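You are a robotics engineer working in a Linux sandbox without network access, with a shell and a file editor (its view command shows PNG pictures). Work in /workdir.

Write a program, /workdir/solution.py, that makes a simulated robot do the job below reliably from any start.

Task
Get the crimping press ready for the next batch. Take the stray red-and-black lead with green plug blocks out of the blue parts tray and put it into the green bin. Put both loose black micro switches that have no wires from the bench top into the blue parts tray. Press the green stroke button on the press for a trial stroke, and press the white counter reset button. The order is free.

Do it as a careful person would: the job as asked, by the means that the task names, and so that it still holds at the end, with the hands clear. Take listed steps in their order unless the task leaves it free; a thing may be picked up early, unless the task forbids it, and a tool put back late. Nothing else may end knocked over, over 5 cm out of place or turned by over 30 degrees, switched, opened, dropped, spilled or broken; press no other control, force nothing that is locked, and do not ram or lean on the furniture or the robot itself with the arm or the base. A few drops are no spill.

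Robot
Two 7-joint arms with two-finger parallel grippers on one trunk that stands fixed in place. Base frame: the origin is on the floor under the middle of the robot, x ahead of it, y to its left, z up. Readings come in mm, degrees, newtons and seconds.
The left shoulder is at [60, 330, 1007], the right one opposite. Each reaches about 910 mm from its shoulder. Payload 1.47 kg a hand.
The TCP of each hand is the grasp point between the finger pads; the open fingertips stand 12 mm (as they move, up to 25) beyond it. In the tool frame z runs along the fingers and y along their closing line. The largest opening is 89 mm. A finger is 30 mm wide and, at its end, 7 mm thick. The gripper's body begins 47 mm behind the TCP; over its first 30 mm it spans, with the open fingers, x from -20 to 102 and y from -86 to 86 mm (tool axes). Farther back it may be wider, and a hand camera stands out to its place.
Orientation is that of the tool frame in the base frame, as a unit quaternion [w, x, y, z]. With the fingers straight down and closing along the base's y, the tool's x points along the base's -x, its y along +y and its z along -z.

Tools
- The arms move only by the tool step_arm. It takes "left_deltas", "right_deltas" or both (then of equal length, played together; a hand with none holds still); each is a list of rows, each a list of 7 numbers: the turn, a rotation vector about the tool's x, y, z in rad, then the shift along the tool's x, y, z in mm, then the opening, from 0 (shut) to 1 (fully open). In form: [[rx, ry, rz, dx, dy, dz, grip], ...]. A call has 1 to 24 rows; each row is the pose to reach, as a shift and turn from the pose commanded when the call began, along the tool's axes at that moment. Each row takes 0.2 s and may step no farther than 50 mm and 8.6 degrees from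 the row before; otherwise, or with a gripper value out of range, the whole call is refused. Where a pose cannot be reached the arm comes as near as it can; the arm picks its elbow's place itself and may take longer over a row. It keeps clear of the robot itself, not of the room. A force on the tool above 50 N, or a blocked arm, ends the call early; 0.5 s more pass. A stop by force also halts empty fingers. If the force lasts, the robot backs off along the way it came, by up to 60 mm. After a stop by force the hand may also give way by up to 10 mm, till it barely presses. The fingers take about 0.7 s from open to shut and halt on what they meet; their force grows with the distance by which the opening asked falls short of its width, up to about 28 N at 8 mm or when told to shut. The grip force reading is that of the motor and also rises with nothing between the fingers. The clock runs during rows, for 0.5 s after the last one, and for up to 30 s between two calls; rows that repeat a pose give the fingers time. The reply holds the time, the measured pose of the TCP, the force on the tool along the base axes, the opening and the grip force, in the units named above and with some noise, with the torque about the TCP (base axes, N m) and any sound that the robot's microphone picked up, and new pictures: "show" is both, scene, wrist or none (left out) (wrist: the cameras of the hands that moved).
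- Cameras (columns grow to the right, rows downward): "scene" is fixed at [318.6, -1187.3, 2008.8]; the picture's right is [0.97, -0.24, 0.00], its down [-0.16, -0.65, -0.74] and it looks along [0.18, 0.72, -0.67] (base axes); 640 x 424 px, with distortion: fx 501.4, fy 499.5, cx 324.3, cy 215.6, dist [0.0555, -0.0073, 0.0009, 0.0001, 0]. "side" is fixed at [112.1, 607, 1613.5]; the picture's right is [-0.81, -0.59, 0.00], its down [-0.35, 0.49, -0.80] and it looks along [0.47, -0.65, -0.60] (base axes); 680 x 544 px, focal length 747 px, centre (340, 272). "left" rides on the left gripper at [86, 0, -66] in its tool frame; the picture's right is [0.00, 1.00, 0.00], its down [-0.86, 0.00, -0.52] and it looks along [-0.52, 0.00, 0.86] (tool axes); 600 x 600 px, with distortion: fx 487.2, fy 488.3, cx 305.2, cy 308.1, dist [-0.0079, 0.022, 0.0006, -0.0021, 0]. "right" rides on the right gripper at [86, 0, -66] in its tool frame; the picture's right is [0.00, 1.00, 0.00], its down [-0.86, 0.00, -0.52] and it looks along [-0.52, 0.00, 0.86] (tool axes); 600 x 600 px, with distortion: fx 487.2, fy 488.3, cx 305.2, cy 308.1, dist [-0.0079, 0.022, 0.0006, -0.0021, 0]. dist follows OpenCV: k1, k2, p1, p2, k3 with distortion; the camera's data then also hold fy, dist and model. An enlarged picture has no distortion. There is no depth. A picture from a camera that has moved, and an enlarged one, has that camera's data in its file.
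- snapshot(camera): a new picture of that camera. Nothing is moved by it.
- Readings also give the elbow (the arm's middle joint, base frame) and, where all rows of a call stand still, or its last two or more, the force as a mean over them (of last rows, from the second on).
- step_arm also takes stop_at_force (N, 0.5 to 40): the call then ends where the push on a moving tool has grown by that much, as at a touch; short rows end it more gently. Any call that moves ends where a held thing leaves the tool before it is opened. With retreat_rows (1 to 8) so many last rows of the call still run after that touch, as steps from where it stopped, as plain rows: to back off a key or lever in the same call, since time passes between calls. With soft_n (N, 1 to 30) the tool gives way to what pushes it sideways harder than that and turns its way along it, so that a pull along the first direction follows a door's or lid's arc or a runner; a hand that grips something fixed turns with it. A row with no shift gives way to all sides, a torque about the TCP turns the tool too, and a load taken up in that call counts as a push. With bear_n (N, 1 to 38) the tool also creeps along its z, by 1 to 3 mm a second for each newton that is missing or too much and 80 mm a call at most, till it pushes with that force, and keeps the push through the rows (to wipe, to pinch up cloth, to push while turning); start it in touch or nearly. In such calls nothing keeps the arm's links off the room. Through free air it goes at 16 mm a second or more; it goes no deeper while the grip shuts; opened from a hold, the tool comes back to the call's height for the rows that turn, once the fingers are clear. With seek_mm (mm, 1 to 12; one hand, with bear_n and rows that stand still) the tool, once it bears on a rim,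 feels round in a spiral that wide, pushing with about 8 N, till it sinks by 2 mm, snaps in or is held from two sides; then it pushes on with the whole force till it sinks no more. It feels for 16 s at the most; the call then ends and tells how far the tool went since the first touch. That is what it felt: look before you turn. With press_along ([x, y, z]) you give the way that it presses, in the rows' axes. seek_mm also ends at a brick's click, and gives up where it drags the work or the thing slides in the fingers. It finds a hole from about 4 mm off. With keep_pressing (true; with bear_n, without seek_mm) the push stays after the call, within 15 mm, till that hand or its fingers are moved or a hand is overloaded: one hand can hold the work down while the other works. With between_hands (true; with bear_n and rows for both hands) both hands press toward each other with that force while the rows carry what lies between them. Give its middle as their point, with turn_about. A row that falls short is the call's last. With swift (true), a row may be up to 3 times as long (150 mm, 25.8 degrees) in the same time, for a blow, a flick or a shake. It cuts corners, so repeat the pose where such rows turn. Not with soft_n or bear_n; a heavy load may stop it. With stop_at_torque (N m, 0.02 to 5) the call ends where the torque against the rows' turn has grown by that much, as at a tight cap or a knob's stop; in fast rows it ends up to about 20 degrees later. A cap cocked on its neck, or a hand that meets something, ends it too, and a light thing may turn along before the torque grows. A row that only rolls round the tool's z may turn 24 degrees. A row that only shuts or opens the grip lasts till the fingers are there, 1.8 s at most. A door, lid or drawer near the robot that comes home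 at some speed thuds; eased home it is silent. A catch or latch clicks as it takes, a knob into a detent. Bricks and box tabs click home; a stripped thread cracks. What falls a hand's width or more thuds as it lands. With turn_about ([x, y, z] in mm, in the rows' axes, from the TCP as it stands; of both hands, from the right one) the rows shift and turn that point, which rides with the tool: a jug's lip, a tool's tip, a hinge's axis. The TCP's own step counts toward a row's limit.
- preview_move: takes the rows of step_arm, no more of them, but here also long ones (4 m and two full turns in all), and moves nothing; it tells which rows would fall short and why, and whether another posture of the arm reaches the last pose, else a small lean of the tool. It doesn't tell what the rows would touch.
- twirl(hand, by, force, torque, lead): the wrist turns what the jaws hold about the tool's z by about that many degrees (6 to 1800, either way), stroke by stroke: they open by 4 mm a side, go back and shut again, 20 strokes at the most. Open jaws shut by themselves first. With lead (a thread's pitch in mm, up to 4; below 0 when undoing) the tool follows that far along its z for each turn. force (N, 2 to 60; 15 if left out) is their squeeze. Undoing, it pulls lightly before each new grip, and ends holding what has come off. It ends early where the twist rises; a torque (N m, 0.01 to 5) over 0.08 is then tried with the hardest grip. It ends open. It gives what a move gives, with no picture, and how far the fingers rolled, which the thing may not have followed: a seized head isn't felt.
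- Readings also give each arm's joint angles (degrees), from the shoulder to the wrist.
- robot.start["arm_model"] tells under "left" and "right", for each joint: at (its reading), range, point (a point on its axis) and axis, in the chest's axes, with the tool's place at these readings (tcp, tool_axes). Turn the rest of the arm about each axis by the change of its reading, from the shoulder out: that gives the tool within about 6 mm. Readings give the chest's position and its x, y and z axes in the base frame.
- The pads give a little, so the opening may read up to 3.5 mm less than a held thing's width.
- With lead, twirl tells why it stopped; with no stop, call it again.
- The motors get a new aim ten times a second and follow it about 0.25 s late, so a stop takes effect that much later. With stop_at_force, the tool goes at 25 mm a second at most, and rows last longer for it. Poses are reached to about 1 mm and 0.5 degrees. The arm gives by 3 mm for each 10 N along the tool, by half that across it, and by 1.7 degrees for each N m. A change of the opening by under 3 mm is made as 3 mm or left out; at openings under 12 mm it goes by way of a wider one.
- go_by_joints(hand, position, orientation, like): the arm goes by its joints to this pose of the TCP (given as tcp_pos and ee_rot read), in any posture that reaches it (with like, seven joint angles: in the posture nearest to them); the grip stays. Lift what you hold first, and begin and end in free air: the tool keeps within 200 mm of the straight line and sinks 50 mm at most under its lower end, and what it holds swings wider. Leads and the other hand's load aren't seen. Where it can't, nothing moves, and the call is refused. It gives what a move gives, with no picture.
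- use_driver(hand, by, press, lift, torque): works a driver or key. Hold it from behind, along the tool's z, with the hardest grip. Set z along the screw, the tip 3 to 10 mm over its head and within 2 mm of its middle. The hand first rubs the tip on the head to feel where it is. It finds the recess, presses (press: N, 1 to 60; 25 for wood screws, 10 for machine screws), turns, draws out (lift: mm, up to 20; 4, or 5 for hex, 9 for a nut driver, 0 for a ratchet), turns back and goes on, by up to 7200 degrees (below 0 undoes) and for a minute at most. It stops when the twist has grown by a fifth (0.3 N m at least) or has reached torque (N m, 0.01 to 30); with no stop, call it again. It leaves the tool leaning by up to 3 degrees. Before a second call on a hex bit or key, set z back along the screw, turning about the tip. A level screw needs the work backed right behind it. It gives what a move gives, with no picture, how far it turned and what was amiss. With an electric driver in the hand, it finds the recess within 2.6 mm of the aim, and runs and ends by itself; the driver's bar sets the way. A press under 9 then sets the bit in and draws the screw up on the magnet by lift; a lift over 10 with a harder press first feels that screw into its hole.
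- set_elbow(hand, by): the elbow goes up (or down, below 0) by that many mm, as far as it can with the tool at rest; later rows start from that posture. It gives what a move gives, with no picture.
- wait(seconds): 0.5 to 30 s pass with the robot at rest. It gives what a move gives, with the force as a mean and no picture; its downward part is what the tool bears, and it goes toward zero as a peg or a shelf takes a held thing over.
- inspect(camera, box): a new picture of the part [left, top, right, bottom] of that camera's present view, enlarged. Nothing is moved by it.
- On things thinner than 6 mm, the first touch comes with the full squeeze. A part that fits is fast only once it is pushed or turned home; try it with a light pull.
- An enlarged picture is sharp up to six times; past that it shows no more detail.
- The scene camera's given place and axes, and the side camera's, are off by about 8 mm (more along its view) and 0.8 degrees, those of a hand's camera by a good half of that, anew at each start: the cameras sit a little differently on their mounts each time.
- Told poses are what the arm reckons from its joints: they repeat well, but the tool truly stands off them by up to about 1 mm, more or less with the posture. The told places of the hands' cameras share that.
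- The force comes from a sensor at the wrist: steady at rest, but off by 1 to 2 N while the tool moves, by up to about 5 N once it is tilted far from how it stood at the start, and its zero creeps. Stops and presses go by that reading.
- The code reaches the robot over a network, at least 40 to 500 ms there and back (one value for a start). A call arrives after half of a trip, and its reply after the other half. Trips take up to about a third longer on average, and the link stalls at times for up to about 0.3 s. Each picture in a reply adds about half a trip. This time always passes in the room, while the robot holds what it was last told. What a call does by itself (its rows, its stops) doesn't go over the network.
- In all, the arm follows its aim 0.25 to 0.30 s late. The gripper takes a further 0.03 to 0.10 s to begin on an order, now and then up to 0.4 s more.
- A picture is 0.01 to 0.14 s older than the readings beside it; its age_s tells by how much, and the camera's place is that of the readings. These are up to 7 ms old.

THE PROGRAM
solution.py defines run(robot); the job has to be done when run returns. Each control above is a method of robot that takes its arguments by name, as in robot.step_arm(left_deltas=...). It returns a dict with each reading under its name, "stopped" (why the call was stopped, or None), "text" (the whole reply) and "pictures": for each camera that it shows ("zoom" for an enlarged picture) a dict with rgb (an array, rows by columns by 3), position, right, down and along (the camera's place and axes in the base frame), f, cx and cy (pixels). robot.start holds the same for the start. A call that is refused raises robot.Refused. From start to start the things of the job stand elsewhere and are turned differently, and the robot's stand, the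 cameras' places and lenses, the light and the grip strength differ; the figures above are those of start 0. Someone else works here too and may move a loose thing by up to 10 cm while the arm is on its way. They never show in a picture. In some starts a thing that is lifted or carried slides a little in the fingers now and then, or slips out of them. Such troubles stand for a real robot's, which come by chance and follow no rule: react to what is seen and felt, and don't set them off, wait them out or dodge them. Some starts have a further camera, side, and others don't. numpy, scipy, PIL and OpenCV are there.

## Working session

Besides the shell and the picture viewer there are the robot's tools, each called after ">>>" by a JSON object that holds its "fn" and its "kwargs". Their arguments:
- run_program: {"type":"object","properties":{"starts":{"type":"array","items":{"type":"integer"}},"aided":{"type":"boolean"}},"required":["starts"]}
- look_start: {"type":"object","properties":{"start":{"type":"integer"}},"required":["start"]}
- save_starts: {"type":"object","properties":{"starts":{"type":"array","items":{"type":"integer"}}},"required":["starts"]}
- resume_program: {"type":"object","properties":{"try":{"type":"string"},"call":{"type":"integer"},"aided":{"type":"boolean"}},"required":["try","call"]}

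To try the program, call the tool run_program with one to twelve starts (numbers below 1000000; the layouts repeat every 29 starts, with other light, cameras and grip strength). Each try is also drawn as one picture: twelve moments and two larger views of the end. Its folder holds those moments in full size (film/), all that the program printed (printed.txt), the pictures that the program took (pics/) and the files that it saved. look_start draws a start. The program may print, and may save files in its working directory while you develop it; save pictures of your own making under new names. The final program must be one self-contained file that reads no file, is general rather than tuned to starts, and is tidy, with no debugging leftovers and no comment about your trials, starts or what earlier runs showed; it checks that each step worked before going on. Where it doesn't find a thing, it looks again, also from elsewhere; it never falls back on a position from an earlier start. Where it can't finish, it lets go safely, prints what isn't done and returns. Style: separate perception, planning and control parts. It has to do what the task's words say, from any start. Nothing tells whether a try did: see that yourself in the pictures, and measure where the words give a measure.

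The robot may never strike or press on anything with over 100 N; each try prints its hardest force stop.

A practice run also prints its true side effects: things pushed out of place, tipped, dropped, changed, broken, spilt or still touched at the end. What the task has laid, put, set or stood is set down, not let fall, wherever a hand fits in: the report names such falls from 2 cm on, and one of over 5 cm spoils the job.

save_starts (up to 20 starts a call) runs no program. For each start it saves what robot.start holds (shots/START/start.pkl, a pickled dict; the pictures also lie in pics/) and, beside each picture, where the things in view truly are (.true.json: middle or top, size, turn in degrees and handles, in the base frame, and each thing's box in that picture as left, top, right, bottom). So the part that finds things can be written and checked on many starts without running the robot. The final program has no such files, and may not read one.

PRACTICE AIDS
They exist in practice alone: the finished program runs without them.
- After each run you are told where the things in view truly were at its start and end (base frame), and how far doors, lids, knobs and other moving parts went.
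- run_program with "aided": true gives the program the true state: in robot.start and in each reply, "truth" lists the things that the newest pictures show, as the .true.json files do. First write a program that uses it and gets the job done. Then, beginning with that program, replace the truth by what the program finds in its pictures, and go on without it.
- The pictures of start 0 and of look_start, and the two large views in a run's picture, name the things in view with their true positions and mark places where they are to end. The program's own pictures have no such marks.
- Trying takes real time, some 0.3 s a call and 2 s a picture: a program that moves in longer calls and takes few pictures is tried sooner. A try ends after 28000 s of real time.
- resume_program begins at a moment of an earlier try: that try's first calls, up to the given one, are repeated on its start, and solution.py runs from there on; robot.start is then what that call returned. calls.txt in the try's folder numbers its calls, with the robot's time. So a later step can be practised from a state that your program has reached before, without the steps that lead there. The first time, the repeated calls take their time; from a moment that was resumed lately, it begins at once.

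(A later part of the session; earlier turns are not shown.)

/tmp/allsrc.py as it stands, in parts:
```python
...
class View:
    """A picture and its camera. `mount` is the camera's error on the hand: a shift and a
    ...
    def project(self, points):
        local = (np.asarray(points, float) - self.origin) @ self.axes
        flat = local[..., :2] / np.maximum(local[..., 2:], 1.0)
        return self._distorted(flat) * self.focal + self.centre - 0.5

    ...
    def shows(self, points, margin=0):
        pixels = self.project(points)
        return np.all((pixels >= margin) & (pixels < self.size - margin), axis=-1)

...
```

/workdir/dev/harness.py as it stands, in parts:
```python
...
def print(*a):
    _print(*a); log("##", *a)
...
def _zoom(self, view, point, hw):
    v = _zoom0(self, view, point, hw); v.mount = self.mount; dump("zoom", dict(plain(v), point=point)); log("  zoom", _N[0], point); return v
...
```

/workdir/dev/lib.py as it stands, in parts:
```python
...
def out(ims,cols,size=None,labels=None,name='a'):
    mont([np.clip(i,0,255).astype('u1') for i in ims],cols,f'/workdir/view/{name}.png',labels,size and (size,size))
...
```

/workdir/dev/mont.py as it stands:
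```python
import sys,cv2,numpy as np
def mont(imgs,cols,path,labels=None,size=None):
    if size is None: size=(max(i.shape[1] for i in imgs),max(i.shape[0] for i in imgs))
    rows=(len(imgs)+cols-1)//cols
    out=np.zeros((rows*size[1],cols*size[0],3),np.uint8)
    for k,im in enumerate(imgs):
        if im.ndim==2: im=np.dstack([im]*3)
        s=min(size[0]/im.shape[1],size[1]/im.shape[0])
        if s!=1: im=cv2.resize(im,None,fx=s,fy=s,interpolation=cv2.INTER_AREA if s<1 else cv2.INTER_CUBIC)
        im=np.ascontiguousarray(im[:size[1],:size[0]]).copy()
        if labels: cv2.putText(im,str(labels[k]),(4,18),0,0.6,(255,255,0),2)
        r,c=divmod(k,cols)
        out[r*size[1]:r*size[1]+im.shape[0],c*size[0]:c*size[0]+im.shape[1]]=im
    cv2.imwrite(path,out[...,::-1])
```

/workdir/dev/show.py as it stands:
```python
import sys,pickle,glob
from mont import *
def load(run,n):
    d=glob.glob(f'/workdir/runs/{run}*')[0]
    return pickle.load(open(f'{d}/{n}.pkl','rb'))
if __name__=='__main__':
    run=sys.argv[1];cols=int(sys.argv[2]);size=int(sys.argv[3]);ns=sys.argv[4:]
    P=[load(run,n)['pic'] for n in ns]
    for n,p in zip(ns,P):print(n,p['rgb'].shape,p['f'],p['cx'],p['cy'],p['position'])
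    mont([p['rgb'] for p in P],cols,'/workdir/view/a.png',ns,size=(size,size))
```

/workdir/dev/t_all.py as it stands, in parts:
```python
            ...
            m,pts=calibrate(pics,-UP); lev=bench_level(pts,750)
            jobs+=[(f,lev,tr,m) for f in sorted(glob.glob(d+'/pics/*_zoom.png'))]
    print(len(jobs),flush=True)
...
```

```bash
cd /workdir; ls runs/021_start225/pics | grep png | awk -F_ '{print $1"_"$2}' | tr '\n' ' ' | head -c 5000; echo; cat dev/lib.py; cat dev/harness.py
```

```text
000_left.png 000_right.png 000_scene.png 000_side.png 002_left.png 003_left.png 005_left.png 008_left.png 010_left.png 014_left.png 027_left.png 044_left.png 054_right.png 056_right.png 059_right.png 061_right.png 064_right.png 069_right.png 072_right.png 076_right.png 080_right.png 094_right.png 110_right.png 115_right.png 116_zoom.png 117_zoom.png 121_right.png 122_zoom.png 125_right.png 138_right.png 148_right.png 151_right.png 152_zoom.png 153_zoom.png 157_right.png 158_zoom.png 161_right.png 181_right.png 183_right.png 185_right.png 189_right.png 192_right.png 194_right.png 197_right.png 201_right.png 202_zoom.png 203_zoom.png 207_right.png 208_zoom.png 209_zoom.png 212_right.png 213_zoom.png 216_right.png 217_zoom.png 218_zoom.png 219_zoom.png 220_zoom.png 221_zoom.png 225_right.png 226_zoom.png 229_right.png 230_zoom.png 233_right.png 234_zoom.png 237_right.png 238_zoom.png 242_right.png 243_zoom.png 247_right.png 248_zoom.png 249_zoom.png 250_zoom.png 251_zoom.png 252_zoom.png 253_zoom.png 256_right.png 257_zoom.png 259_right.png 260_zoom.png 261_zoom.png 264_right.png 265_zoom.png 270_right.png 271_zoom.png 273_right.png 274_zoom.png 276_right.png 277_zoom.png 279_right.png 280_zoom.png 282_right.png 283_zoom.png 287_right.png 288_zoom.png 292_right.png 293_zoom.png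 295_right.png 296_zoom.png 297_zoom.png 301_right.png 302_zoom.png 305_right.png 306_zoom.png 310_right.png 312_right.png 314_right.png 318_right.png 322_right.png 324_right.png 326_right.png 330_right.png 331_zoom.png 332_zoom.png 336_right.png 337_zoom.png 341_right.png 342_zoom.png 344_right.png 345_zoom.png 348_right.png 349_zoom.png 351_right.png 352_zoom.png 354_right.png 355_zoom.png 357_right.png 358_zoom.png 360_right.png 361_zoom.png 362_zoom.png 363_zoom.png 365_right.png 366_zoom.png 367_zoom.png 368_zoom.png 371_right.png 372_zoom.png 374_right.png 375_zoom.png 376_zoom.png 378_right.png 379_zoom.png 384_right.png 385_zoom.png 386_zoom.png 387_zoom.png 388_zoom.png 389_zoom.png 394_right.png 396_right.png 398_right.png 400_right.png 402_right.png 404_right.png 406_right.png 410_right.png 411_zoom.png 412_zoom.png 414_right.png 415_zoom.png 416_zoom.png 417_zoom.png 418_zoom.png 419_zoom.png 421_right.png 422_zoom.png 424_right.png 425_zoom.png 427_right.png 428_zoom.png 430_right.png 431_zoom.png 433_right.png 434_zoom.png 436_zoom.png 437_zoom.png 438_zoom.png 439_zoom.png 440_zoom.png 441_zoom.png 442_zoom.png 443_zoom.png 444_zoom.png 445_zoom.png 446_zoom.png 448_right.png 449_zoom.png 450_zoom.png 452_right.png 453_zoom.png 454_zoom.png 455_zoom.png 461_right.png 463_right.png 465_right.png 468_right.png 471_right.png 473_right.png 475_right.png 480_right.png 481_zoom.png 482_zoom.png 484_right.png 485_zoom.png 486_zoom.png 487_zoom.png 489_right.png 490_zoom.png 492_right.png 493_zoom.png 494_zoom.png 495_zoom.png 496_zoom.png 498_right.png 499_zoom.png 501_right.png 502_zoom.png 506_right.png 507_zoom.png 511_right.png 512_zoom.png 515_right.png 516_zoom.png 519_right.png 520_zoom.png 524_right.png 525_zoom.png 526_zoom.png 527_zoom.png 528_zoom.png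 529_zoom.png 532_right.png 533_zoom.png 535_right.png 536_zoom.png 537_zoom.png 540_right.png 541_zoom.png 545_right.png 546_zoom.png 549_right.png 550_zoom.png 553_right.png 554_zoom.png 559_right.png 560_zoom.png 562_right.png 563_zoom.png 564_zoom.png 565_zoom.png 569_right.png 571_right.png 573_right.png 576_right.png 581_right.png 583_right.png 585_right.png 588_right.png 589_zoom.png 590_zoom.png 594_right.png 595_zoom.png 599_right.png 600_zoom.png 602_right.png 603_zoom.png 604_zoom.png 606_right.png 607_zoom.png 609_right.png 610_zoom.png 613_right.png 614_zoom.png 616_right.png 617_zoom.png 618_zoom.png 620_right.png 621_zoom.png 622_zoom.png 623_zoom.png 624_zoom.png 626_right.png 627_zoom.png 629_right.png 630_zoom.png 631_zoom.png 632_zoom.png 633_zoom.png 635_right.png 636_zoom.png 641_right.png 642_zoom.png 643_zoom.png 644_zoom.png 645_zoom.png 646_zoom.png 651_right.png 653_right.png 655_right.png 657_right.png 659_right.png 661_right.png 663_right.png 666_right.png 667_zoom.png 668_zoom.png 670_right.png 671_zoom.png 672_zoom.png 674_right.png 675_zoom.png 676_zoom.png 677_zoom.png 678_zoom.png 679_zoom.png 682_right.png 683_zoom.png 685_right.png 686_zoom.png 688_right.png 689_zoom.png 690_zoom.png 691_zoom.png 692_zoom.png 693_zoom.png 694_zoom.png 695_zoom.png 696_zoom.png 697_zoom.png 698_zoom.png 699_zoom.png 701_right.png 702_zoom.png 703_zoom.png 705_right.png 706_zoom.png 707_zoom.png 708_zoom.png 
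import glob,sys,pickle,time
src=''.join(open(f).read() for f in sorted(glob.glob('/workdir/src/*.py')))
import os
if not os.path.exists('/tmp/allsrc.py') or open('/tmp/allsrc.py').read()!=src: open('/tmp/allsrc.py','w').write(src)
sys.path.insert(0,'/tmp')
from allsrc import *
from mont import mont
from show import load
np.set_printoptions(precision=2,suppress=True,linewidth=160)
def out(ims,cols,size=None,labels=None,name='a'):
    mont([np.clip(i,0,255).astype('u1') for i in ims],cols,f'/workdir/view/{name}.png',labels,size and (size,size))
import os
def V(run,n,mount=None):
    f=glob.glob(f'/workdir/runs/{run}*/d{n:03d}_*.pkl')[0]
    d=pickle.load(open(f,'rb'))
    if 'picture' not in d: return d
    v=View(d['picture'],d['mount'] if mount is None else mount)
    v.hidden=np.unpackbits(d['hidden'])[:v.hidden.size].reshape(v.hidden.shape)>0
    v.point=d.get('point')
    return v


# ---- development harness (not part of the solution) ----
import pickle as _pk, time as _time
np.set_printoptions(precision=1, suppress=True, linewidth=170)
_N, _print = [0], print
def log(*a):
    with open("log.txt", "a") as f: _print(*a, file=f)
def print(*a):
    _print(*a); log("##", *a)
def dump(tag, obj):
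    _N[0] += 1
    _pk.dump(obj, open(f"d{_N[0]:03d}_{tag}.pkl", "wb"))
def plain(v):
    return dict(picture=v.picture, hidden=np.packbits(v.hidden), mount=getattr(v, "mount", None))
_play0, _look0, _zoom0, _read0 = Arm._play, Arm.look, Arm.zoom, Arm._read
def _read(self, reply):
    _read0(self, reply); self.reply = reply
def _play(self, poses, *a, **o):
    _play0(self, poses, *a, **o)
    log(f"  {self.side[0]} t{self.reply['time']:.0f} n{len(poses)}", self.pose.position, f"y{np.degrees(self.pose.yaw):.0f} l{np.degrees(np.linalg.norm(self.pose.lean)):.0f} m{self.miss(poses[-1]):.1f}",
          np.round(self.reply[self.side + '_joint angles']).astype(int), "F", self.force, f"w{self.width}", "e", np.round(self.reply[self.side + '_elbow']).astype(int), self.heard, "STOP" if self.stopped and "as much as was asked" in self.stopped else self.stopped or "")
def _look(self):
    v = _look0(self); v.mount = self.mount; dump("look_" + self.side, plain(v)); log("  look", _N[0]); return v
def _zoom(self, view, point, hw):
    v = _zoom0(self, view, point, hw); v.mount = self.mount; dump("zoom", dict(plain(v), point=point)); log("  zoom", _N[0], point); return v
Arm._play, Arm.look, Arm.zoom, Arm._read = _play, _look, _zoom, _read
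def _show(r):
    if isinstance(r, (list, tuple)): return "[" + "; ".join(_show(x) for x in r[:6]) + f"]{len(r)}"
    if isinstance(r, Placement): return f"{r.origin} {np.degrees(r.yaw):.1f}"
    if isinstance(r, Panel): return _show(r.press)
    if isinstance(r, Lead): return f"{_show(r.ferrite)} s{r.likeness:.2f} n{len(r.outline)}"
    if isinstance(r, Switch): return f"{r.centre} y{np.degrees(yaw_of(r.axes[:,0])):.0f} up{r.axes[2].round()} s{r.likeness:.2f} w{r.wiring:.2f}"
    if isinstance(r, Grasp): return f"{_show(r.pose)} o{r.opening:.1f} w{r.width:.1f}"
    if isinstance(r, Pose): return f"{r.position} y{np.degrees(r.yaw):.0f} lean{np.degrees(r.lean[:2])}"
    if isinstance(r, np.ndarray) and r.size > 8: return str(r.shape)
    return str(r)
def _trace(name):
    f = globals()[name]
    def g(*a, **k):
        t = _time.process_time(); r = f(*a, **k); log(f"> {name} {_time.process_time()-t:.1f}s", _show(r)); return r
    globals()[name] = g
for _n in ("locate_panel counter_changed counter_is_zero calibrate bench_level find_container is_still_there stray_ferrite busy_spots switches_near switch_again has_appeared lead_again lies_in_bin "
           "plan_drawing_nearer plan_lead_grasp plan_switch_grasp plan_into_bin plan_into_tray").split():
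    _trace(_n)
_survey0 = BenchJob._survey
def _survey(self, *a):
    try: _survey0(self, *a)
    finally: dump("cal", dict(mount=self.arm.mount, level=self.cell.level, press=(self.cell.press.origin, self.cell.press.yaw),
                              places={("tray" if m is TRAY else "bin"): (p.origin, p.yaw) for m, p in self.cell.places.items()}))
BenchJob._survey = _survey
_lfl0 = BenchJob._look_for_lead
def _lfl(self, *a):
    r = _lfl0(self, *a); log("> look_for_lead", _show(r)); return r
BenchJob._look_for_lead = _lfl
_untw0 = Arm.untwist
def _untw(self):
    j = self.joints; _untw0(self); log("> untwist", np.round(j), np.round(self.joints), self.pose.position, self.stopped or "")
Arm.untwist = _untw
_ha0 = has_appeared
def has_appeared(before, after, spot):
    log("> appeared_at", np.round(spot, 1).tolist()); return _ha0(before, after, spot)
```

```bash
cd /workdir; cat src/10_geometry.py src/20_models.py src/30_camera.py
```

```text
"""Get the crimping press ready for the next batch.

The left hand runs a trial stroke and resets the counter. The right hand moves the
stray lead from the blue tray to the green bin, and the two loose micro switches
from the bench to the tray. Everything is found with the hand cameras.

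Lengths are in mm, angles in radians and forces in N, all in the base frame.
"""
from contextlib import suppress
from copy import copy
from dataclasses import dataclass, field, replace
from functools import cached_property, lru_cache
from itertools import combinations, product

import cv2
import numpy as np
from scipy import ndimage, optimize
from scipy.spatial import ConvexHull
from scipy.spatial.transform import Rotation


# ======================================================================================
# Geometry
# ======================================================================================

UP = np.array([0.0, 0.0, 1.0])
rad = np.radians


def unit(v):
    return v / np.linalg.norm(v, axis=-1, keepdims=True)


def wrap(angle):
    return (angle + np.pi) % (2 * np.pi) - np.pi


def heading(yaw):
    return np.array([np.cos(yaw), np.sin(yaw), 0.0])


def yaw_of(v):
    return np.arctan2(v[1], v[0])


def at_height(point, z):
    return np.array([point[0], point[1], z], float)


def turned(vector):
    return Rotation.from_rotvec(vector).as_matrix()


def turned_about_z(yaw):
    c, s = np.cos(yaw), np.sin(yaw)
    return np.array([[c, -s, 0.0], [s, c, 0.0], [0.0, 0.0, 1.0]])


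@dataclass
class Placement:
    """Where an upright thing stands: the origin of its model and its turn about z."""
    origin: np.ndarray
    yaw: float

    def to_base(self, points):
        return np.asarray(points, float) @ turned_about_z(self.yaw).T + self.origin

    def to_local(self, points):
        return (np.asarray(points, float) - self.origin) @ turned_about_z(self.yaw)


@dataclass
class Pose:
    """A tool pose. With the fingers down, the camera is on the side `yaw`; then the
    fingers swing toward the level vector `lean`, by its length."""
    position: np.ndarray
    yaw: float
    lean: np.ndarray = field(default_factory=lambda: np.zeros(3))

    @property
    def axes(self):
        return turned(np.cross(self.lean, UP)) @ turned_about_z(self.yaw) @ np.diag([1.0, -1.0, -1.0])

    @staticmethod
    def from_axes(position, axes):
        level = at_height(axes[:, 2], 0.0)
        sine = np.linalg.norm(level)
        lean = level / max(sine, 1e-9) * np.arctan2(sine, -axes[2, 2])
        return Pose(np.asarray(position, float), yaw_of(turned(np.cross(UP, lean)) @ axes[:, 0]), lean)

    def shifted(self, shift):
        return replace(self, position=self.position + shift)

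    def backed(self, distance):
        return self.shifted(-distance * self.axes[:, 2])


# ======================================================================================
# Models of the hand and of the things in the cell
# ======================================================================================

FULL_OPENING = 89.0
CAMERA_ON_TOOL = np.array([86.0, 0.0, -66.0])
CAMERA_SQUINT = rad(31.0)            # between the camera's axis and the fingers
FINGER_HALF_WIDTH, FINGER_THICKNESS = 16.5, 7.0
WRIST_BEHIND_TOOL, WRIST_OFFSET, WRIST_REACH = 247.0, 76.0, 641.0
ROLL_LIMIT = rad(155)
REST_PLACE = np.array([300.0, 0.0, 150.0])                   # of the tool, from the shoulder
REST_POSTURE = [0.0, -31.0, 0.0, 114.0, 0.0, 97.0, 0.0]      # joint angles in degrees
GIVE = 0.3                           # of the arm along the tool, in mm for each newton


def tip_length(opening):
    """How far the fingertips stand beyond the TCP; the fingers swing on 55 mm links."""
    return np.sqrt(55.0 ** 2 - (opening / 2 - 9.0) ** 2) - 30.0


def finger_boxes(opening):
    """Pads, finger backs, links and knuckles, as pairs of corners in the tool frame."""
    tip, gap = tip_length(opening), opening / 2
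    one_side = [((-FINGER_HALF_WIDTH, gap, tip - 42), (FINGER_HALF_WIDTH, gap + FINGER_THICKNESS, tip)),
                ((-10, gap, tip - 42), (10, gap + 13, tip - 10)),
                ((-14, gap * 0.7, -50), (14, gap + 22, tip - 38)),
                ((-7, 30, -55 - 0.6 * gap), (7, 53 + 0.8 * gap, tip - 56))]
    return [np.array(box, float) * [1, side, 1] for box in one_side for side in (1, -1)]


HAND_BODY = [np.array(box, float) for box in (
    ((-27, -53, -85), (29, 53, -47)), ((-39, -53, -157), (38, 53, -85)),
    ((-58, -22, -122), (-33, 22, -84)), ((-45, -56, -290), (45, 45, -157)),
    ((38, -6, -128), (80, 6, -95)), ((74, -14, -100), (100, 14, -68)), ((90, -14, -100), (111, 14, -78)))]


def corners(box):
    return np.array(list(product(*np.transpose(box))))


def rounded_outline(half_x, half_y, radius, z):
    return [(sx * (half_x - radius + radius * np.cos(a)), sy * (half_y - radius + radius * np.sin(a)), z)
            for sx, sy in product((1, -1), repeat=2) for a in rad([0, 30, 60, 90])]


@dataclass(frozen=True)
class Container:
    """An open box with its long side along x and its origin on the bench under its middle.
    Sizes are half lengths. `play` is how far it may stand off its known place without harm."""
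    rim: tuple
    foot: tuple
    inside: tuple
    corner: float
    height: float
    floor: float
    play: float

    @property
    def outline(self):
        return np.array(rounded_outline(*self.rim, self.corner, self.height)
                        + rounded_outline(*self.foot, self.corner, 0.0))

    @property
    def walls(self):
        (x, y), (inner_x, inner_y) = self.rim, self.inside
        pair = (((inner_x, -y, 0), (x + 2, y, self.height)), ((-x, inner_y, 0), (x, y + 2, self.height)))
        return [np.array(box, float) * [side, side, 1] for box in pair for side in (1, -1)]

    def holds(self, placement, points, margin=0.0):
        return np.all(np.abs(placement.to_local(points)[..., :2]) < np.array(self.rim) - margin, axis=-1)


BIN = Container(rim=(115.5, 73), foot=(111, 69), inside=(106, 68), corner=5, height=125, floor=4, play=5.5)
TRAY = Container(rim=(182, 131), foot=(163, 112), inside=(165, 114), corner=15, height=80, floor=65, play=13)

# The press has its origin in the stroke button, x into the machine and y to the left.
PRESS_HEIGHT = 378.0                 # of the buttons over the press's foot
BUTTON_HEIGHT = 5.0                  # of a button's face over its middle
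RESET_PROUD = 2.7                    # how far the reset button's disc stands before that middle
STROKE_DIAMETER, RESET_DIAMETER, KNOB_DISTANCE = 22.0, 13.0, 101.0
COUNTER_WINDOW = ((-14.0, 30.0), (22.0, 41.0))
PRESS_BOXES = [np.array(box, float) for box in (
    ((-35, -70, -378), (420, 160, 95)),          # frame, head and flywheel
    ((-75, -100, -378), (0, 450, -290)),         # foot and feed
    ((-55, -20, -378), (0, 200, -90)),           # applicator
    ((-40, -215, -378), (-5, 0, -290)),          # spent carrier strip
    ((-105, 200, -378), (0, 480, 300)),          # strip guide
    ((-70, -190, 222), (-10, 395, 522)),         # terminal reel, in three steps
    ((-70, -148, 122), (-10, 353, 622)),
    ((-70, -48, 80), (-10, 253, 665)))]

WORK_AREA = np.array([(-245.0, -740.0), (190.0, -110.0)])    # the bench beside the press

FERRITE_LENGTH, FERRITE_RADIUS, RED_WIRE_SPAN = 29.0, 7.0, 147.0

# A micro switch has its origin in the body, x toward the lever and y along the body.
SWITCH_BODY, SWITCH_RADIUS = np.array([11.5, 20.3, 6.5]), 20.0
SWITCH_HOLES, HOLE_RADIUS = ((-1.85, 4.8), (-1.85, -4.8)), 1.15
SLEEVE_TIPS = np.array([(-14.7, 7.4, 0.0), (-14.7, -0.7, 0.0)])
SWITCH_PARTS = (                     # middle, size, turn about z, brightness
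    ((0.0, 0.0, 0.0), SWITCH_BODY, 0.0, 130),
    ((-10.2, 7.4, 0.0), (9.0, 3.0, 3.8), 0.0, 60),
    ((-10.2, -0.7, 0.0), (9.0, 3.0, 3.8), 0.0, 60),
    ((-7.8, -8.0, 0.0), (4.1, 0.9, 3.5), 0.0, 255),
    ((9.05, 0.15, 0.0), (0.8, 18.9, 4.0), rad(-17.3), 255))
SWITCH_RESTS = [turned([angle, 0.0, 0.0]) for angle in rad([0, 180, 90, -90])]


# ======================================================================================
# Perception: cameras
# ======================================================================================

class View:
    """A picture and its camera. `mount` is the camera's error on the hand: a shift and a
    rotation vector in the camera's own axes."""

    def __init__(self, picture, mount=np.zeros(6)):
        self.picture = picture
        self.rgb = np.ascontiguousarray(picture["rgb"])
        told = np.column_stack([picture["right"], picture["down"], picture["along"]])
        self.origin = np.asarray(picture["position"], float) + told @ mount[:3]
        self.axes = told @ turned(mount[3:])
        self.focal = np.array([picture["f"], picture.get("fy", picture["f"])], float)
        self.centre = np.array([picture["cx"], picture["cy"]], float)
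        self.distortion = np.asarray(picture.get("dist", np.zeros(5)), float)
        self.size = np.array(self.rgb.shape[1::-1])
        self.hidden = np.zeros(self.rgb.shape[:2], bool)

    def remounted(self, mount):
        view = View(self.picture, mount)
        view.hidden = self.hidden
        return view

    def _distorted(self, flat):
        k1, k2, p1, p2, k3 = self.distortion
        x, y = flat[..., 0], flat[..., 1]
        r2 = np.minimum(x * x + y * y, 2.0)
        gain = 1 + r2 * (k1 + r2 * (k2 + r2 * k3))
        return np.stack([x * gain + 2 * p1 * x * y + p2 * (r2 + 2 * x * x),
                         y * gain + 2 * p2 * x * y + p1 * (r2 + 2 * y * y)], -1)

    def project(self, points):
        local = (np.asarray(points, float) - self.origin) @ self.axes
        flat = local[..., :2] / np.maximum(local[..., 2:], 1.0)
        return self._distorted(flat) * self.focal + self.centre - 0.5

    def rays(self, pixels):
        seen = (np.asarray(pixels, float) + 0.5 - self.centre) / self.focal
        flat = seen
        for _ in range(4):
            flat = flat + seen - self._distorted(flat)
        return unit(np.concatenate([flat, np.ones_like(flat[..., :1])], -1) @ self.axes.T)

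    @cached_property
    def all_rays(self):
        return self.rays(np.stack(np.meshgrid(*map(np.arange, self.size)), -1))

    def covered_by(self, points):
        """The pixels whose rays meet the hull of some points, which may reach behind the camera."""
        faces = ConvexHull(np.vstack([points, self.origin]) - self.origin).equations
        return np.all(self.all_rays @ faces[np.abs(faces[:, 3]) < 1e-6, :3].T <= 0, axis=-1)

    def on_level(self, pixels, z):
        rays = self.rays(pixels)
        return self.origin + rays * (z - self.origin[2]) / rays[..., 2:]

    def shows(self, points, margin=0):
        pixels = self.project(points)
        return np.all((pixels >= margin) & (pixels < self.size - margin), axis=-1)

    def sample(self, image, points):
        """The values of an image of this view at a two-dimensional array of points."""
        pixels = self.project(points).astype(np.float32)
        return cv2.remap(image, pixels[..., 0], pixels[..., 1], cv2.INTER_LINEAR, borderMode=cv2.BORDER_REPLICATE)

    def sees(self, points):
        """1 where points are in the picture and not behind the fingers, else 0."""
        return self.shows(points, 3) * self.sample((~self.hidden).astype(np.float32), points)

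    def smoothly_sampled(self, points, pitch):
        """The picture at points `pitch` apart, smoothed as far as they are coarser than it."""
        pixels_per_step = self.focal[0] * pitch / np.linalg.norm(points.mean((0, 1)) - self.origin)
        return self.sample(cv2.GaussianBlur(self.rgb.astype(np.float32), (0, 0), 0.4 * pixels_per_step), points)

    def laid_out(self, plan):
        return self.smoothly_sampled(plan.points, plan.pitch)


class Plan:
    """A square, level grid on which pictures are laid out as seen from above."""

    def __init__(self, centre, half_width, pitch):
        self.centre, self.pitch = np.asarray(centre, float), pitch
        self.middle = int(round(half_width / pitch))
        cells = np.arange(2 * self.middle + 1)
        self.points = self.to_base(np.stack(np.meshgrid(cells, cells), -1))

    def to_base(self, cells):
        level = (np.asarray(cells, float) - self.middle) * self.pitch
        return self.centre + np.concatenate([level, np.zeros_like(level[..., :1])], -1)

    def to_cells(self, points):
        return (np.asarray(points, float) - self.centre)[..., :2] / self.pitch + self.middle

    def disc(self, diameter):
        size = int(round(diameter / self.pitch)) | 1
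        return cv2.getStructuringElement(cv2.MORPH_ELLIPSE, (size, size))


def filled_hull(shape, pixels):
    mask = np.zeros(shape, np.uint8)
    return cv2.fillConvexPoly(mask, cv2.convexHull(np.round(np.clip(pixels, -9000, 9000)).astype(np.int32)), 1)


def meeting_points(origins_a, rays_a, origins_b, rays_b):
    """Where pairs of rays come closest, and by how much they miss each other."""
    normal = np.cross(rays_a, rays_b)
    square = np.maximum(np.sum(normal * normal, -1, keepdims=True), 1e-9)
    between = origins_b - origins_a
    along_a = np.sum(np.cross(between, rays_b) * normal, -1, keepdims=True) / square
    along_b = np.sum(np.cross(between, rays_a) * normal, -1, keepdims=True) / square
    middle = (origins_a + along_a * rays_a + origins_b + along_b * rays_b) / 2
    return middle, np.sum(between * normal, -1) / np.sqrt(square[..., 0])


def off_ray(view, through, point):
    """How far a point lies off the ray from a view through another point."""
    return np.linalg.norm(np.cross(unit(through - view.origin), point - view.origin))


def triangulate(views, points):
    """The point nearest to the rays from each view through its own point, and the worst miss."""
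    rays = [unit(point - view.origin) for view, point in zip(views, points)]
    across = [np.eye(3) - np.outer(ray, ray) for ray in rays]
    best = np.linalg.lstsq(sum(across), sum(a @ v.origin for a, v in zip(across, views)), rcond=None)[0]
    return best, max(np.linalg.norm(a @ (best - v.origin)) for a, v in zip(across, views))


def details(view, axes):
    """Rays to the details of a picture, and their descriptors. The picture is first turned to
    look along common axes, so that details compare well between views."""
    focal, half = 520.0, 440
    middle = view.axes[:, 2] @ axes

    def rays(pixels):
        flat = (pixels - half) / focal + middle[:2] / middle[2]
        return np.concatenate([flat, np.ones_like(flat[..., :1])], -1) @ axes.T

    cells = np.arange(2 * half)
    points = view.origin + 500 * rays(np.stack(np.meshgrid(cells, cells), -1))
    grey = view.sample(cv2.cvtColor(view.rgb, cv2.COLOR_RGB2GRAY), points)
    grey = (255 * np.sqrt(grey / 255)).astype(np.uint8)
    sift = cv2.SIFT_create(nfeatures=3000, contrastThreshold=0.008)
    found = {p.pt: p for p in sift.detect(grey, view.shows(points, 12).astype(np.uint8))}.values()
    for point in found:
        point.angle = 0
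    found, descriptors = sift.compute(grey, list(found))
    return unit(rays(np.reshape([p.pt for p in found], (-1, 2)) - 0.25)), descriptors


def matched_rays(views, axes):
    """For each pair of views, the two views and their rays to the same details."""
    seen = [(view, *details(view, axes)) for view in views]
    for (view_a, rays_a, marks_a), (view_b, rays_b, marks_b) in combinations(seen, 2):
        if min(len(rays_a), len(rays_b)) < 10:
            continue
        pairs = [(best.queryIdx, best.trainIdx)
                 for best, second in cv2.BFMatcher().knnMatch(marks_a, marks_b, k=2)
                 if best.distance < 0.7 * second.distance]
        if len(pairs) >= 8:
            first, second = np.transpose(pairs)
            yield (view_a, rays_a[first]), (view_b, rays_b[second])


def calibrate(pictures, facing):
    """The mount error of a hand camera that makes the rays to matched details meet, and the
    places of those details. The pictures all look roughly along `facing`."""
    right = unit(np.cross([0.0, 1.0, 0.0], facing))
    axes = np.column_stack([right, np.cross(facing, right), facing])
    matches = list(matched_rays([View(picture) for picture in pictures], axes))
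    if not matches:
        return np.zeros(6), np.zeros((0, 3))
    sides = [(np.array([view.origin for view, rays in side for _ in rays]),
              np.array([view.axes for view, rays in side for _ in rays]),
              np.vstack([rays @ view.axes for view, rays in side])) for side in zip(*matches)]
    counts = np.array([len(rays) for (_, rays), _ in matches])
    weight = np.repeat(np.minimum(1.0, np.sqrt(30 / counts)), counts)

    def rays(mount):
        for origins, cameras, local in sides:
            yield origins + cameras @ mount[:3]
            yield np.einsum("nij,nj->ni", cameras, local @ turned(mount[3:]).T)

    spread = np.array([3.0, 3.0, 3.0, 0.005, 0.005, 0.005])
    mount = np.zeros(6)
    for gate in (20.0, 4.0, 1.5):
        origins_a, rays_a, origins_b, rays_b = rays(mount)
        points, miss = meeting_points(origins_a, rays_a, origins_b, rays_b)
        depth = np.sum((points - origins_a) * rays_a, -1)
        keep = (np.abs(miss) < gate) & (depth > 150) & (depth < 800)
        keep &= np.linalg.norm(np.cross(rays_a, rays_b), axis=1) > 0.12

        def residuals(scaled):
            miss = meeting_points(*rays(scaled * spread))[1][keep]
            return np.concatenate([2 * weight[keep] * miss / np.sqrt(1 + np.abs(miss) / (gate / 4)), scaled])

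        mount = optimize.least_squares(residuals, mount / spread).x * spread
    return mount, meeting_points(*rays(mount))[0][keep]
```

```bash
cd /workdir; cat src/70_planning.py src/75_grasps.py src/80_control.py src/99_run.py; cat runs/021_start225/pics/202_zoom.json
```

```text
# ======================================================================================
# Planning: routes and viewpoints
# ======================================================================================

@lru_cache(maxsize=None)
def hand_points(opening):
    """Points all over the hand's surface, in the tool frame."""
    points = []
    for box in finger_boxes(opening) + HAND_BODY:
        axes = [np.linspace(a, b, int(abs(b - a) / 10) + 2) for a, b in np.transpose(box)]
        grid = np.stack(np.meshgrid(*axes), -1).reshape(-1, 3)
        points.append(grid[np.any(np.isclose(grid, box[0]) | np.isclose(grid, box[1]), axis=1)])
    return np.vstack(points)


def distance_to(obstacles, points):
    """From each point to the nearest obstacle; obstacles are (placement, boxes) pairs."""
    nearest = np.full(len(points), np.inf)
    for placement, boxes in obstacles:
        local = placement.to_local(points)
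        for box in boxes:
            outside = np.abs(local - box.mean(0)) - np.abs(box[1] - box[0]) / 2
            signed = np.linalg.norm(np.maximum(outside, 0), axis=1) + np.minimum(outside.max(1), 0)
            nearest = np.minimum(nearest, signed)
    return nearest


@dataclass
class Reach:
    """What one arm can get to. Its wrist rolls to either side of `rest_roll`, which is
    counted from the line between the shoulder and the tool."""
    shoulder: np.ndarray
    rest_roll: float

    def bearing(self, position):
        return yaw_of(position - self.shoulder)

    def roll(self, pose):
        return wrap(pose.yaw - self.bearing(pose.position) - self.rest_roll)

    def wrist(self, pose):
        along = pose.axes[:, 2]
        behind = pose.position - WRIST_BEHIND_TOOL * along
        home = self.shoulder - behind
        return behind + WRIST_OFFSET * unit(home - (home @ along) * along)

    def stretches_to(self, pose, slack=0.0):
        return np.linalg.norm(self.wrist(pose) - self.shoulder) < WRIST_REACH + slack

    def allows(self, pose):
        return abs(self.roll(pose)) < ROLL_LIMIT and self.stretches_to(pose)

    def between(self, start, goal, stride, turn=rad(7.0)):
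        """Evenly spaced poses up to `goal`, which roll the way that the wrist can."""
        swing = self.roll(goal) - self.roll(start) + self.bearing(goal.position) - self.bearing(start.position)
        shift, tilt = goal.position - start.position, goal.lean - start.lean
        count = max(1, int(np.ceil(max(np.linalg.norm(shift) / stride, (abs(swing) + np.linalg.norm(tilt)) / turn))))
        return [Pose(start.position + share * shift, start.yaw + share * swing, start.lean + share * tilt)
                for share in np.arange(1, count + 1) / count]


NO_LOAD = np.zeros((0, 3))


class Planner:
    """Finds routes and viewpoints for one arm among obstacles."""

    def __init__(self, reach, obstacles):
        self.reach, self.obstacles = reach, obstacles

    def clearance(self, pose, opening, load=NO_LOAD):
        """Of the hand, the wrist and a load given as points in the tool frame."""
        points = np.vstack([hand_points(int(np.ceil(opening))), load]) @ pose.axes.T + pose.position
        wrist = self.reach.wrist(pose)
        forearm = np.array([wrist, wrist + 100 * unit(self.reach.shoulder + 200 * UP - wrist)])
        return min(distance_to(self.obstacles, points).min(), distance_to(self.obstacles, forearm).min() - 65)

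    def is_free(self, poses, opening, margin, load=NO_LOAD):
        path = [pose for start, goal in zip(poses, poses[1:]) for pose in self.reach.between(start, goal, 20, rad(10))]
        return (all(self.reach.stretches_to(pose, slack=3.0) for pose in path)
                and all(self.clearance(pose, opening, load) >= margin for pose in path))

    def within_reach(self, pose):
        """The pose drawn toward the shoulder, as little as the arm needs."""
        inward = -heading(self.reach.bearing(pose.position))
        while not self.reach.stretches_to(pose) and np.linalg.norm((pose.position - self.reach.shoulder)[:2]) > 300:
            pose = pose.shifted(10 * inward)
        return pose

    def route(self, start, goal, opening, load=NO_LOAD):
        """Poses that lead from `start` to `goal`: straight, else raised, else drawn in as well."""
        room = min(self.clearance(pose, opening, load) for pose in (start, goal)) - 2
        top = max(start.position[2], goal.position[2])
        for margin in sorted({min(room, 25.0), min(room, 12.0)}, reverse=True):
            if self.is_free([start, goal], opening, margin, load):
                return [goal]
            for draw_in, rise in product((0, 40, 100, 180), (0, 15, 40, 80, 140)):
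                via = [self.within_reach(replace(pose, position=at_height(pose.position, top + rise)
                                                 - draw_in * heading(self.reach.bearing(pose.position))))
                       for pose in (start, goal)]
                if self.is_free([start, *via, goal], opening, margin, load):
                    return [*via, goal]
        return None

    def has_sight(self, pose, target):
        """Whether nothing stands between the hand's camera and the things around a target."""
        line = target + np.linspace(0.06, 0.6, 14)[:, None] * (pose.position + pose.axes @ CAMERA_ON_TOOL - target)
        return distance_to(self.obstacles, line).min() > 18

    def viewpoint(self, target, yaw, tilt, distance):
        """A free pose whose camera looks at `target` from about the given side, tilt and distance."""
        outward, options = heading(self.reach.bearing(target)), []
        for turn, nod, stretch, scale in product(rad([0, 20, -20, 40, -40, 70, -70, 110, -110, 160]), rad([0, -12]),
                                                 rad([0, 8, 16, 24]), (1.0, 0.88, 0.76)):
            lean = (CAMERA_SQUINT - tilt - nod) * heading(yaw + turn) + stretch * outward
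            pose = viewing(target, yaw + turn, lean, distance * scale)
            if self.reach.allows(pose):
                blocked = not self.has_sight(pose, target)
                options.append((abs(turn) + 2 * abs(nod) + 2 * stretch + 2 * (1 - scale) + 3 * blocked, pose))
        return cheapest(options, lambda pose: self.clearance(pose, FULL_OPENING) > 35)


def cheapest(options, is_possible):
    """The possible one of (cost, choice) pairs that costs least, or None."""
    return next((choice for _, choice in sorted(options, key=lambda option: option[0]) if is_possible(choice)), None)


def viewing(target, yaw, lean, distance):
    """The pose whose camera has `target` in the middle of its picture."""
    pose = Pose(target, yaw, lean)
    sight = np.array([-np.sin(CAMERA_SQUINT), 0.0, np.cos(CAMERA_SQUINT)])
    return pose.shifted(-pose.axes @ (distance * sight + CAMERA_ON_TOOL))


# ======================================================================================
# Planning: grasps and set-downs
# ======================================================================================

HOVER = 60.0                         # how far back the hand takes its last look before a grasp
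OVER_BIN = BIN.height + 55.0         # how far over their floors the hand enters the containers
OVER_TRAY = TRAY.height - TRAY.floor + 28.0
HEAP_MARGIN = 66.0                   # from the tray's rim to where the heap bears what is set on it


@dataclass
class Grasp:
    """The pose at which the fingertips touch down, their opening, and the thing's width."""
    pose: Pose
    opening: float
    width: float


def touching_down(pose, opening, z):
    """The pose moved along the fingers until their lowest corner is at height `z`."""
    axes = pose.axes
    reach = np.abs(axes[2, :2]) @ [FINGER_HALF_WIDTH, opening / 2 + FINGER_THICKNESS]
    lowest = pose.position[2] + tip_length(opening) * axes[2, 2] - reach
    return pose.backed((lowest - z) / axes[2, 2])


def bite(grasp, point):
    """How far the fingertips reach past a point."""
    return tip_length(grasp.opening) - (point - grasp.pose.position) @ grasp.pose.axes[:, 2]


def can_approach(planner, grasp, margin):
    poses = [grasp.pose.backed(distance) for distance in (0.0, HOVER / 2, HOVER)]
    return (all(planner.reach.allows(pose) for pose in poses)
            and all(planner.clearance(pose, grasp.opening) > margin for pose in poses))


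def leaning(yaw, pitch, roll):
    return pitch * heading(yaw) + roll * heading(yaw + np.pi / 2)


def plan_lead_grasp(planner, lead):
    """Across the ferrite, as upright as reach and walls allow."""
    centre, options = lead.ferrite.origin, []
    pitches, rolls = rad(np.arange(-24, 25, 4)), rad(np.arange(-26, 27, 2))
    for flip, pitch, roll, rise in product((0.0, np.pi), pitches, rolls, (0, 4)):
        yaw = lead.ferrite.yaw + flip
        pose = Pose(centre, yaw, leaning(yaw, pitch, roll))
        pose = pose.shifted(np.clip(20 * pitch, -4, 4) * pose.axes[:, 0])
        grasp = Grasp(touching_down(pose, 27.0, centre[2] - FERRITE_RADIUS + rise), 27.0, 2 * FERRITE_RADIUS + 2)
        options.append((0.3 * abs(planner.reach.roll(pose)) - bite(grasp, centre), grasp))
    grasps = (cheapest(options, lambda grasp: can_approach(planner, grasp, margin)) for margin in (10.0, 1.0))
    return next(filter(None, grasps), None)


def plan_drawing_nearer(planner, cell, lead, grasp):
    """At full stretch the hand leans, and gets only a shallow hold on the lead. In that case, the
    shift over the tray's heap that brings the lead nearest to the arm; else None."""
    if abs(grasp.pose.axes[2, 1]) < np.sin(rad(18)) or cell.holder(lead.ferrite.origin) is not TRAY:
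        return None
    placement, outward, options = cell.places[TRAY], heading(planner.reach.bearing(lead.ferrite.origin)), []
    for x, y in product(np.linspace(-100, 100, 21), np.linspace(-70, 70, 15)):
        shift = at_height(placement.to_base([x, y, 0.0]) - lead.ferrite.origin, 0.0)
        if shift @ outward < -25 and TRAY.holds(placement, lead.outline + shift, margin=32).all():
            options.append((shift @ outward, shift))
    return cheapest(options, lambda shift: planner.clearance(grasp.pose.shifted(shift), grasp.opening) > 10)


def plan_switch_grasp(planner, switch, clutter, level, failed):
    """On two faces of the body if there is room for that. Grasps like the `failed` ones cost more."""
    lever_yaw, points, options = yaw_of(switch.axes[:, 0]), switch.points, []
    crowding = 0.2 if switch.stands_on_end else 1.0      # on end, it rises above the clutter
    for turn, gap, slide in product(rad(np.arange(0, 360, 15)), (6.0, 3.5), (0.0, 5.0, -5.0, 10.0, -10.0)):
        yaw = lever_yaw + turn
        along, across = heading(yaw), heading(yaw + np.pi / 2)
        spread = (points - switch.centre) @ across
        opening = np.ptp(spread) + 2 * gap
        middle = switch.centre + (spread.max() + spread.min()) / 2 * across + slide * along
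        x, y = np.meshgrid(np.linspace(-1, 1, 17) * FINGER_HALF_WIDTH,
                           opening / 2 + np.arange(1 - gap, FINGER_THICKNESS + 0.1, 1.5))
        swept = middle + np.outer([x, x], along) + np.outer([y, -y], across)
        cost = (4 * abs(np.sin(turn)) + 4 * abs(np.sin(2 * turn)) + 0.4 * (6 - gap) + 0.015 * slide ** 2
                + crowding * clutter.cost(swept) + 0.3 * abs(planner.reach.roll(Pose(middle, yaw)))
                + 1.5 * (not planner.has_sight(Pose(middle + (HOVER + 20) * UP, yaw), switch.centre))
                + 4 * sum(abs(np.sin(yaw - other.pose.yaw)) < 0.2 for other in failed))
        for pitch, roll in product(rad([0, 8, -8, 16, -16, 24, -24]), rad([0, 5, -5])):
            pose = touching_down(Pose(middle, yaw, leaning(yaw, pitch, roll)), opening, level)
            grasp = Grasp(pose, opening, np.ptp(spread))
            depth = bite(grasp, switch.centre)
            if depth > -0.7:
                options.append((cost - 0.8 * min(depth, 3.3) + 3 * abs(pitch) + 3 * abs(roll), grasp))
    grasps = (cheapest(options, lambda grasp: can_approach(planner, grasp, margin)) for margin in (8.0, 3.0))
    return next(filter(None, grasps), None)


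def plan_into_bin(planner, cell, opening, load):
    """The pose on the bin's floor that leaves the hand and the lead the most room."""
    placement, options = cell.places[BIN], []
    for flip, turn, pitch, x, y in product((0.0, np.pi), rad(np.arange(-18, 19, 6)), rad([0, 6, -6, 12, -12]),
                                           (0, 8, -8, 16, -16), (0, 2, -2)):
        yaw = placement.yaw + flip + turn
        pose = Pose(placement.to_base([x, y, BIN.floor]), yaw, leaning(yaw, pitch, 0.0))
        pose = touching_down(pose, opening, cell.level + BIN.floor)
        if planner.reach.allows(pose) and planner.reach.allows(pose.shifted(OVER_BIN * UP)):
            room = np.array(BIN.inside) - np.abs(placement.to_local(load @ pose.axes.T + pose.position)[:, :2])
            hand = planner.clearance(pose, opening)
            options.append((-2 * min(hand, 12.0) - min(room.min(), 12.0) + 8 * abs(pitch)
                            + 0.3 * abs(planner.reach.roll(pose)), (pose, hand)))
    found = cheapest(options, lambda option: option[1] > 2.0)
    return found and found[0]


def plan_into_tray(planner, cell, start, opening, taken):
    """A near pose on the heap, well off the press and the `taken` points, and if it can be, off the heap's edge."""
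    placement, options = cell.places[TRAY], []
    for x, y, turn, lean in product(np.linspace(-110, 110, 9), np.linspace(-60, 60, 5),
                                    rad([0, 45, -45, 90, -90]), rad([0, 8, 16, 24])):
        spot = placement.to_base([x, y, TRAY.floor])
        if all(np.linalg.norm((spot - point)[:2]) > 50 for point in taken):
            pose = Pose(spot, start.yaw + turn, lean * heading(planner.reach.bearing(spot)))
            outlying = max(abs(x) - 83, 0) + max(abs(y) - 30, 0)
            options.append((np.linalg.norm(spot - start.position) + 3 * outlying + 60 * abs(turn) + 500 * lean,
                            touching_down(pose, opening, spot[2])))
    return cheapest(options, lambda pose: planner.reach.allows(pose.shifted(OVER_TRAY * UP))
                    and planner.clearance(pose, opening) > 15
                    and planner.clearance(pose.shifted(2 * OVER_TRAY * UP), opening) > 45)


# ======================================================================================
# Control: an arm
# ======================================================================================

class Arm:
    """One arm: straight and guarded moves, its gripper and its camera."""

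    def __init__(self, robot, side, rest_roll):
        self.robot, self.side = robot, side
        start = robot.start
        shoulder = np.array(start["arm_model"][side]["point"][0]) @ np.array(start["chest axes"])
        self.reach = Reach(shoulder + start["chest position"], rest_roll)
        self.mount = np.zeros(6)
        self.opening = FULL_OPENING
        self._read(start)

    def _read(self, reply):
        axes = Rotation.from_quat(np.roll(reply[f"{self.side}_ee_rot"], -1)).as_matrix()
        self.pose = Pose.from_axes(reply[f"{self.side}_tcp_pos"], axes)
        self.joints = reply[f"{self.side}_joint angles"]
        self.width = reply[f"{self.side}_gripper_width"]
        self.force = np.array(reply[f"{self.side}_contact_force"])
        self.stopped = reply["stopped"]
        self.heard = str(reply.get("heard", ""))

    def _play(self, poses, openings=None, **options):
        axes = self.pose.axes
        rows = [[*Rotation.from_matrix(axes.T @ pose.axes).as_rotvec(),
                 *((pose.position - self.pose.position) @ axes), opening / FULL_OPENING]
                for pose, opening in zip(poses, openings or [self.opening] * len(poses))]
        self._read(self.robot.step_arm(**{f"{self.side}_deltas": np.array(rows).tolist()}, **options))

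    def miss(self, pose):
        turn = Rotation.from_matrix(self.pose.axes.T @ pose.axes).magnitude()
        return max(np.linalg.norm(pose.position - self.pose.position), 100 * turn)

    def move(self, goal, stride=45.0, tolerance=6.0):
        """Go straight to a pose. False if the move was stopped or fell short."""
        for _ in range(3):
            while len(poses := self.reach.between(self.pose, goal, stride)) > 22:
                self._play(poses[:22])
                if self.stopped or self.miss(poses[21]) > 25:
                    return False
            self._play(poses)
            if self.stopped or self.miss(goal) <= tolerance:
                break
        return not self.stopped and self.miss(goal) < 6.0

    def feel(self, goal, force, stride=2.0):
        """Go slowly toward a pose. True if something was met on the way, or a load was lost."""
        poses = self.reach.between(self.pose, goal, stride)
        for first in range(0, len(poses), 24):
            self._play(poses[first:first + 24], stop_at_force=force)
            if self.stopped:
                return True
        return False

    def touch(self, goal, rise, stride=1.2):
        """Feel toward a pose, then ease off until the tool is `rise` clear of what it met."""
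        way, unloaded = unit(goal.position - self.pose.position), self.force
        if self.feel(goal, 2.5, stride):
            self.nudge(-way * (rise + GIVE * max((unloaded - self.force) @ way, 0.0)))

    @property
    def is_empty(self):
        return self.width < 3.0 or "left the tool" in (self.stopped or "")

    def nudge(self, shift):
        """Shift the aim by a little, whatever holds the tool back, and let the force settle."""
        self._play([self.pose.shifted(shift)] * 3)

    def set_opening(self, opening):
        self.opening = float(np.clip(opening, 0.0, FULL_OPENING))
        self._play([self.pose] * 3)

    def grip(self, width):
        """Shut the fingers on a thing of about that width, by small steps until they are on it."""
        openings = [*np.arange(self.opening - 3.2, max(width - 4.0, 0.0), -3.2), 0.0, 0.0, 0.0]
        self.opening = 0.0
        self._play([self.pose] * len(openings), openings)

    @property
    def twist(self):
        """Of the upper arm. It builds up over straight moves, and uses up the shoulder's range."""
        return rad(abs(self.joints[2]))

    def untwist(self):
        """Go by the joints to the rest posture, with the tool ending where it is."""
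        orientation = np.roll(Rotation.from_matrix(self.pose.axes).as_quat(), 1)
        with suppress(self.robot.Refused):
            self._read(self.robot.go_by_joints(hand=self.side, position=self.pose.position.tolist(),
                                               orientation=orientation.tolist(), like=REST_POSTURE))

    def look(self):
        picture = self.robot.snapshot(camera=self.side)["pictures"][self.side]
        view = View(picture, self.mount)
        view.hidden = hand_mask(view, self.pose, self.width)
        return view

    def zoom(self, view, point, half_width):
        """An enlarged picture around a point. `view` must have been taken from the present pose."""
        half = view.focal[0] * half_width / ((point - view.origin) @ view.axes[:, 2])
        half = int(np.clip(half, 50, view.size.min() / 2))
        centre = np.clip(np.round(view.project(point)), half, view.size - half).astype(int)
        box = [*(centre - half).tolist(), *(centre + half).tolist()]
        close = View(self.robot.inspect(camera=self.side, box=box)["pictures"]["zoom"], self.mount)
        close.hidden = hand_mask(close, self.pose, self.width, margin=20)
        return close


# ======================================================================================
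# The whole job
# ======================================================================================

def run(robot):
    undone = []

    def do(step, name):
        try:
            step()
        except (Unfinished, robot.Refused) as reason:
            undone.append(name)
            print(f"Not done: {name} ({reason})")

    press = PressJob(robot)
    do(press.find_panel, "finding the press, and with it the whole job")
    if press.panel is not None:
        do(press.trial_stroke, "the trial stroke")
        do(press.reset_counter, "the counter reset")
    do(press.park, "parking the left hand")
    if press.panel is not None:
        bench = BenchJob(robot, press.panel.press)
        do(bench.move_lead, "the lead into the bin")
        do(bench.move_switch, "the first switch into the tray")
        do(bench.move_switch, "the second switch into the tray")
        do(bench.park, "parking the right hand")
    if not undone:
        print("The press is ready.")
{"position": [523.1, -183.3, 1082.0], "right": [-0.8304, -0.5573, 0.0031], "down": [-0.5164, 0.7717, 0.3712], "along": [-0.2092, 0.3067, -0.9286], "f": 1803.3, "cx": 300.4, "cy": 300.4, "age_s": 0.052}
```

```bash
cd /workdir/dev; cat > t_225.py <<'EOF'
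from lib import *
import json
from PIL import Image
D='/workdir/runs/021_start225/pics/'
P=np.array([489,-16,761.])
def pic(f):
    d=json.load(open(f.replace('.png','.json'))); d['rgb']=np.array(Image.open(f).convert('RGB')); return d
ims=[];lab=[]
for f in sorted(glob.glob(D+'*_zoom.png')):
    v=View(pic(f))
    if v.shows(P,110):
        x,y=v.project(P).astype(int)
        im=v.rgb[y-110:y+110,x-110:x+110].copy()
        cv2.circle(im,(110,110),2,(255,0,0),-1)
        ims.append(im);lab.append(os.path.basename(f)[:3])
print(lab)
out(ims[:16],4,330,lab[:16])
EOF
python t_225.py
```

```text
['153', '158', '217', '252', '342', '363', '417', '438', '441', '487', '529', '604', '618', '675', '691', '694']
```

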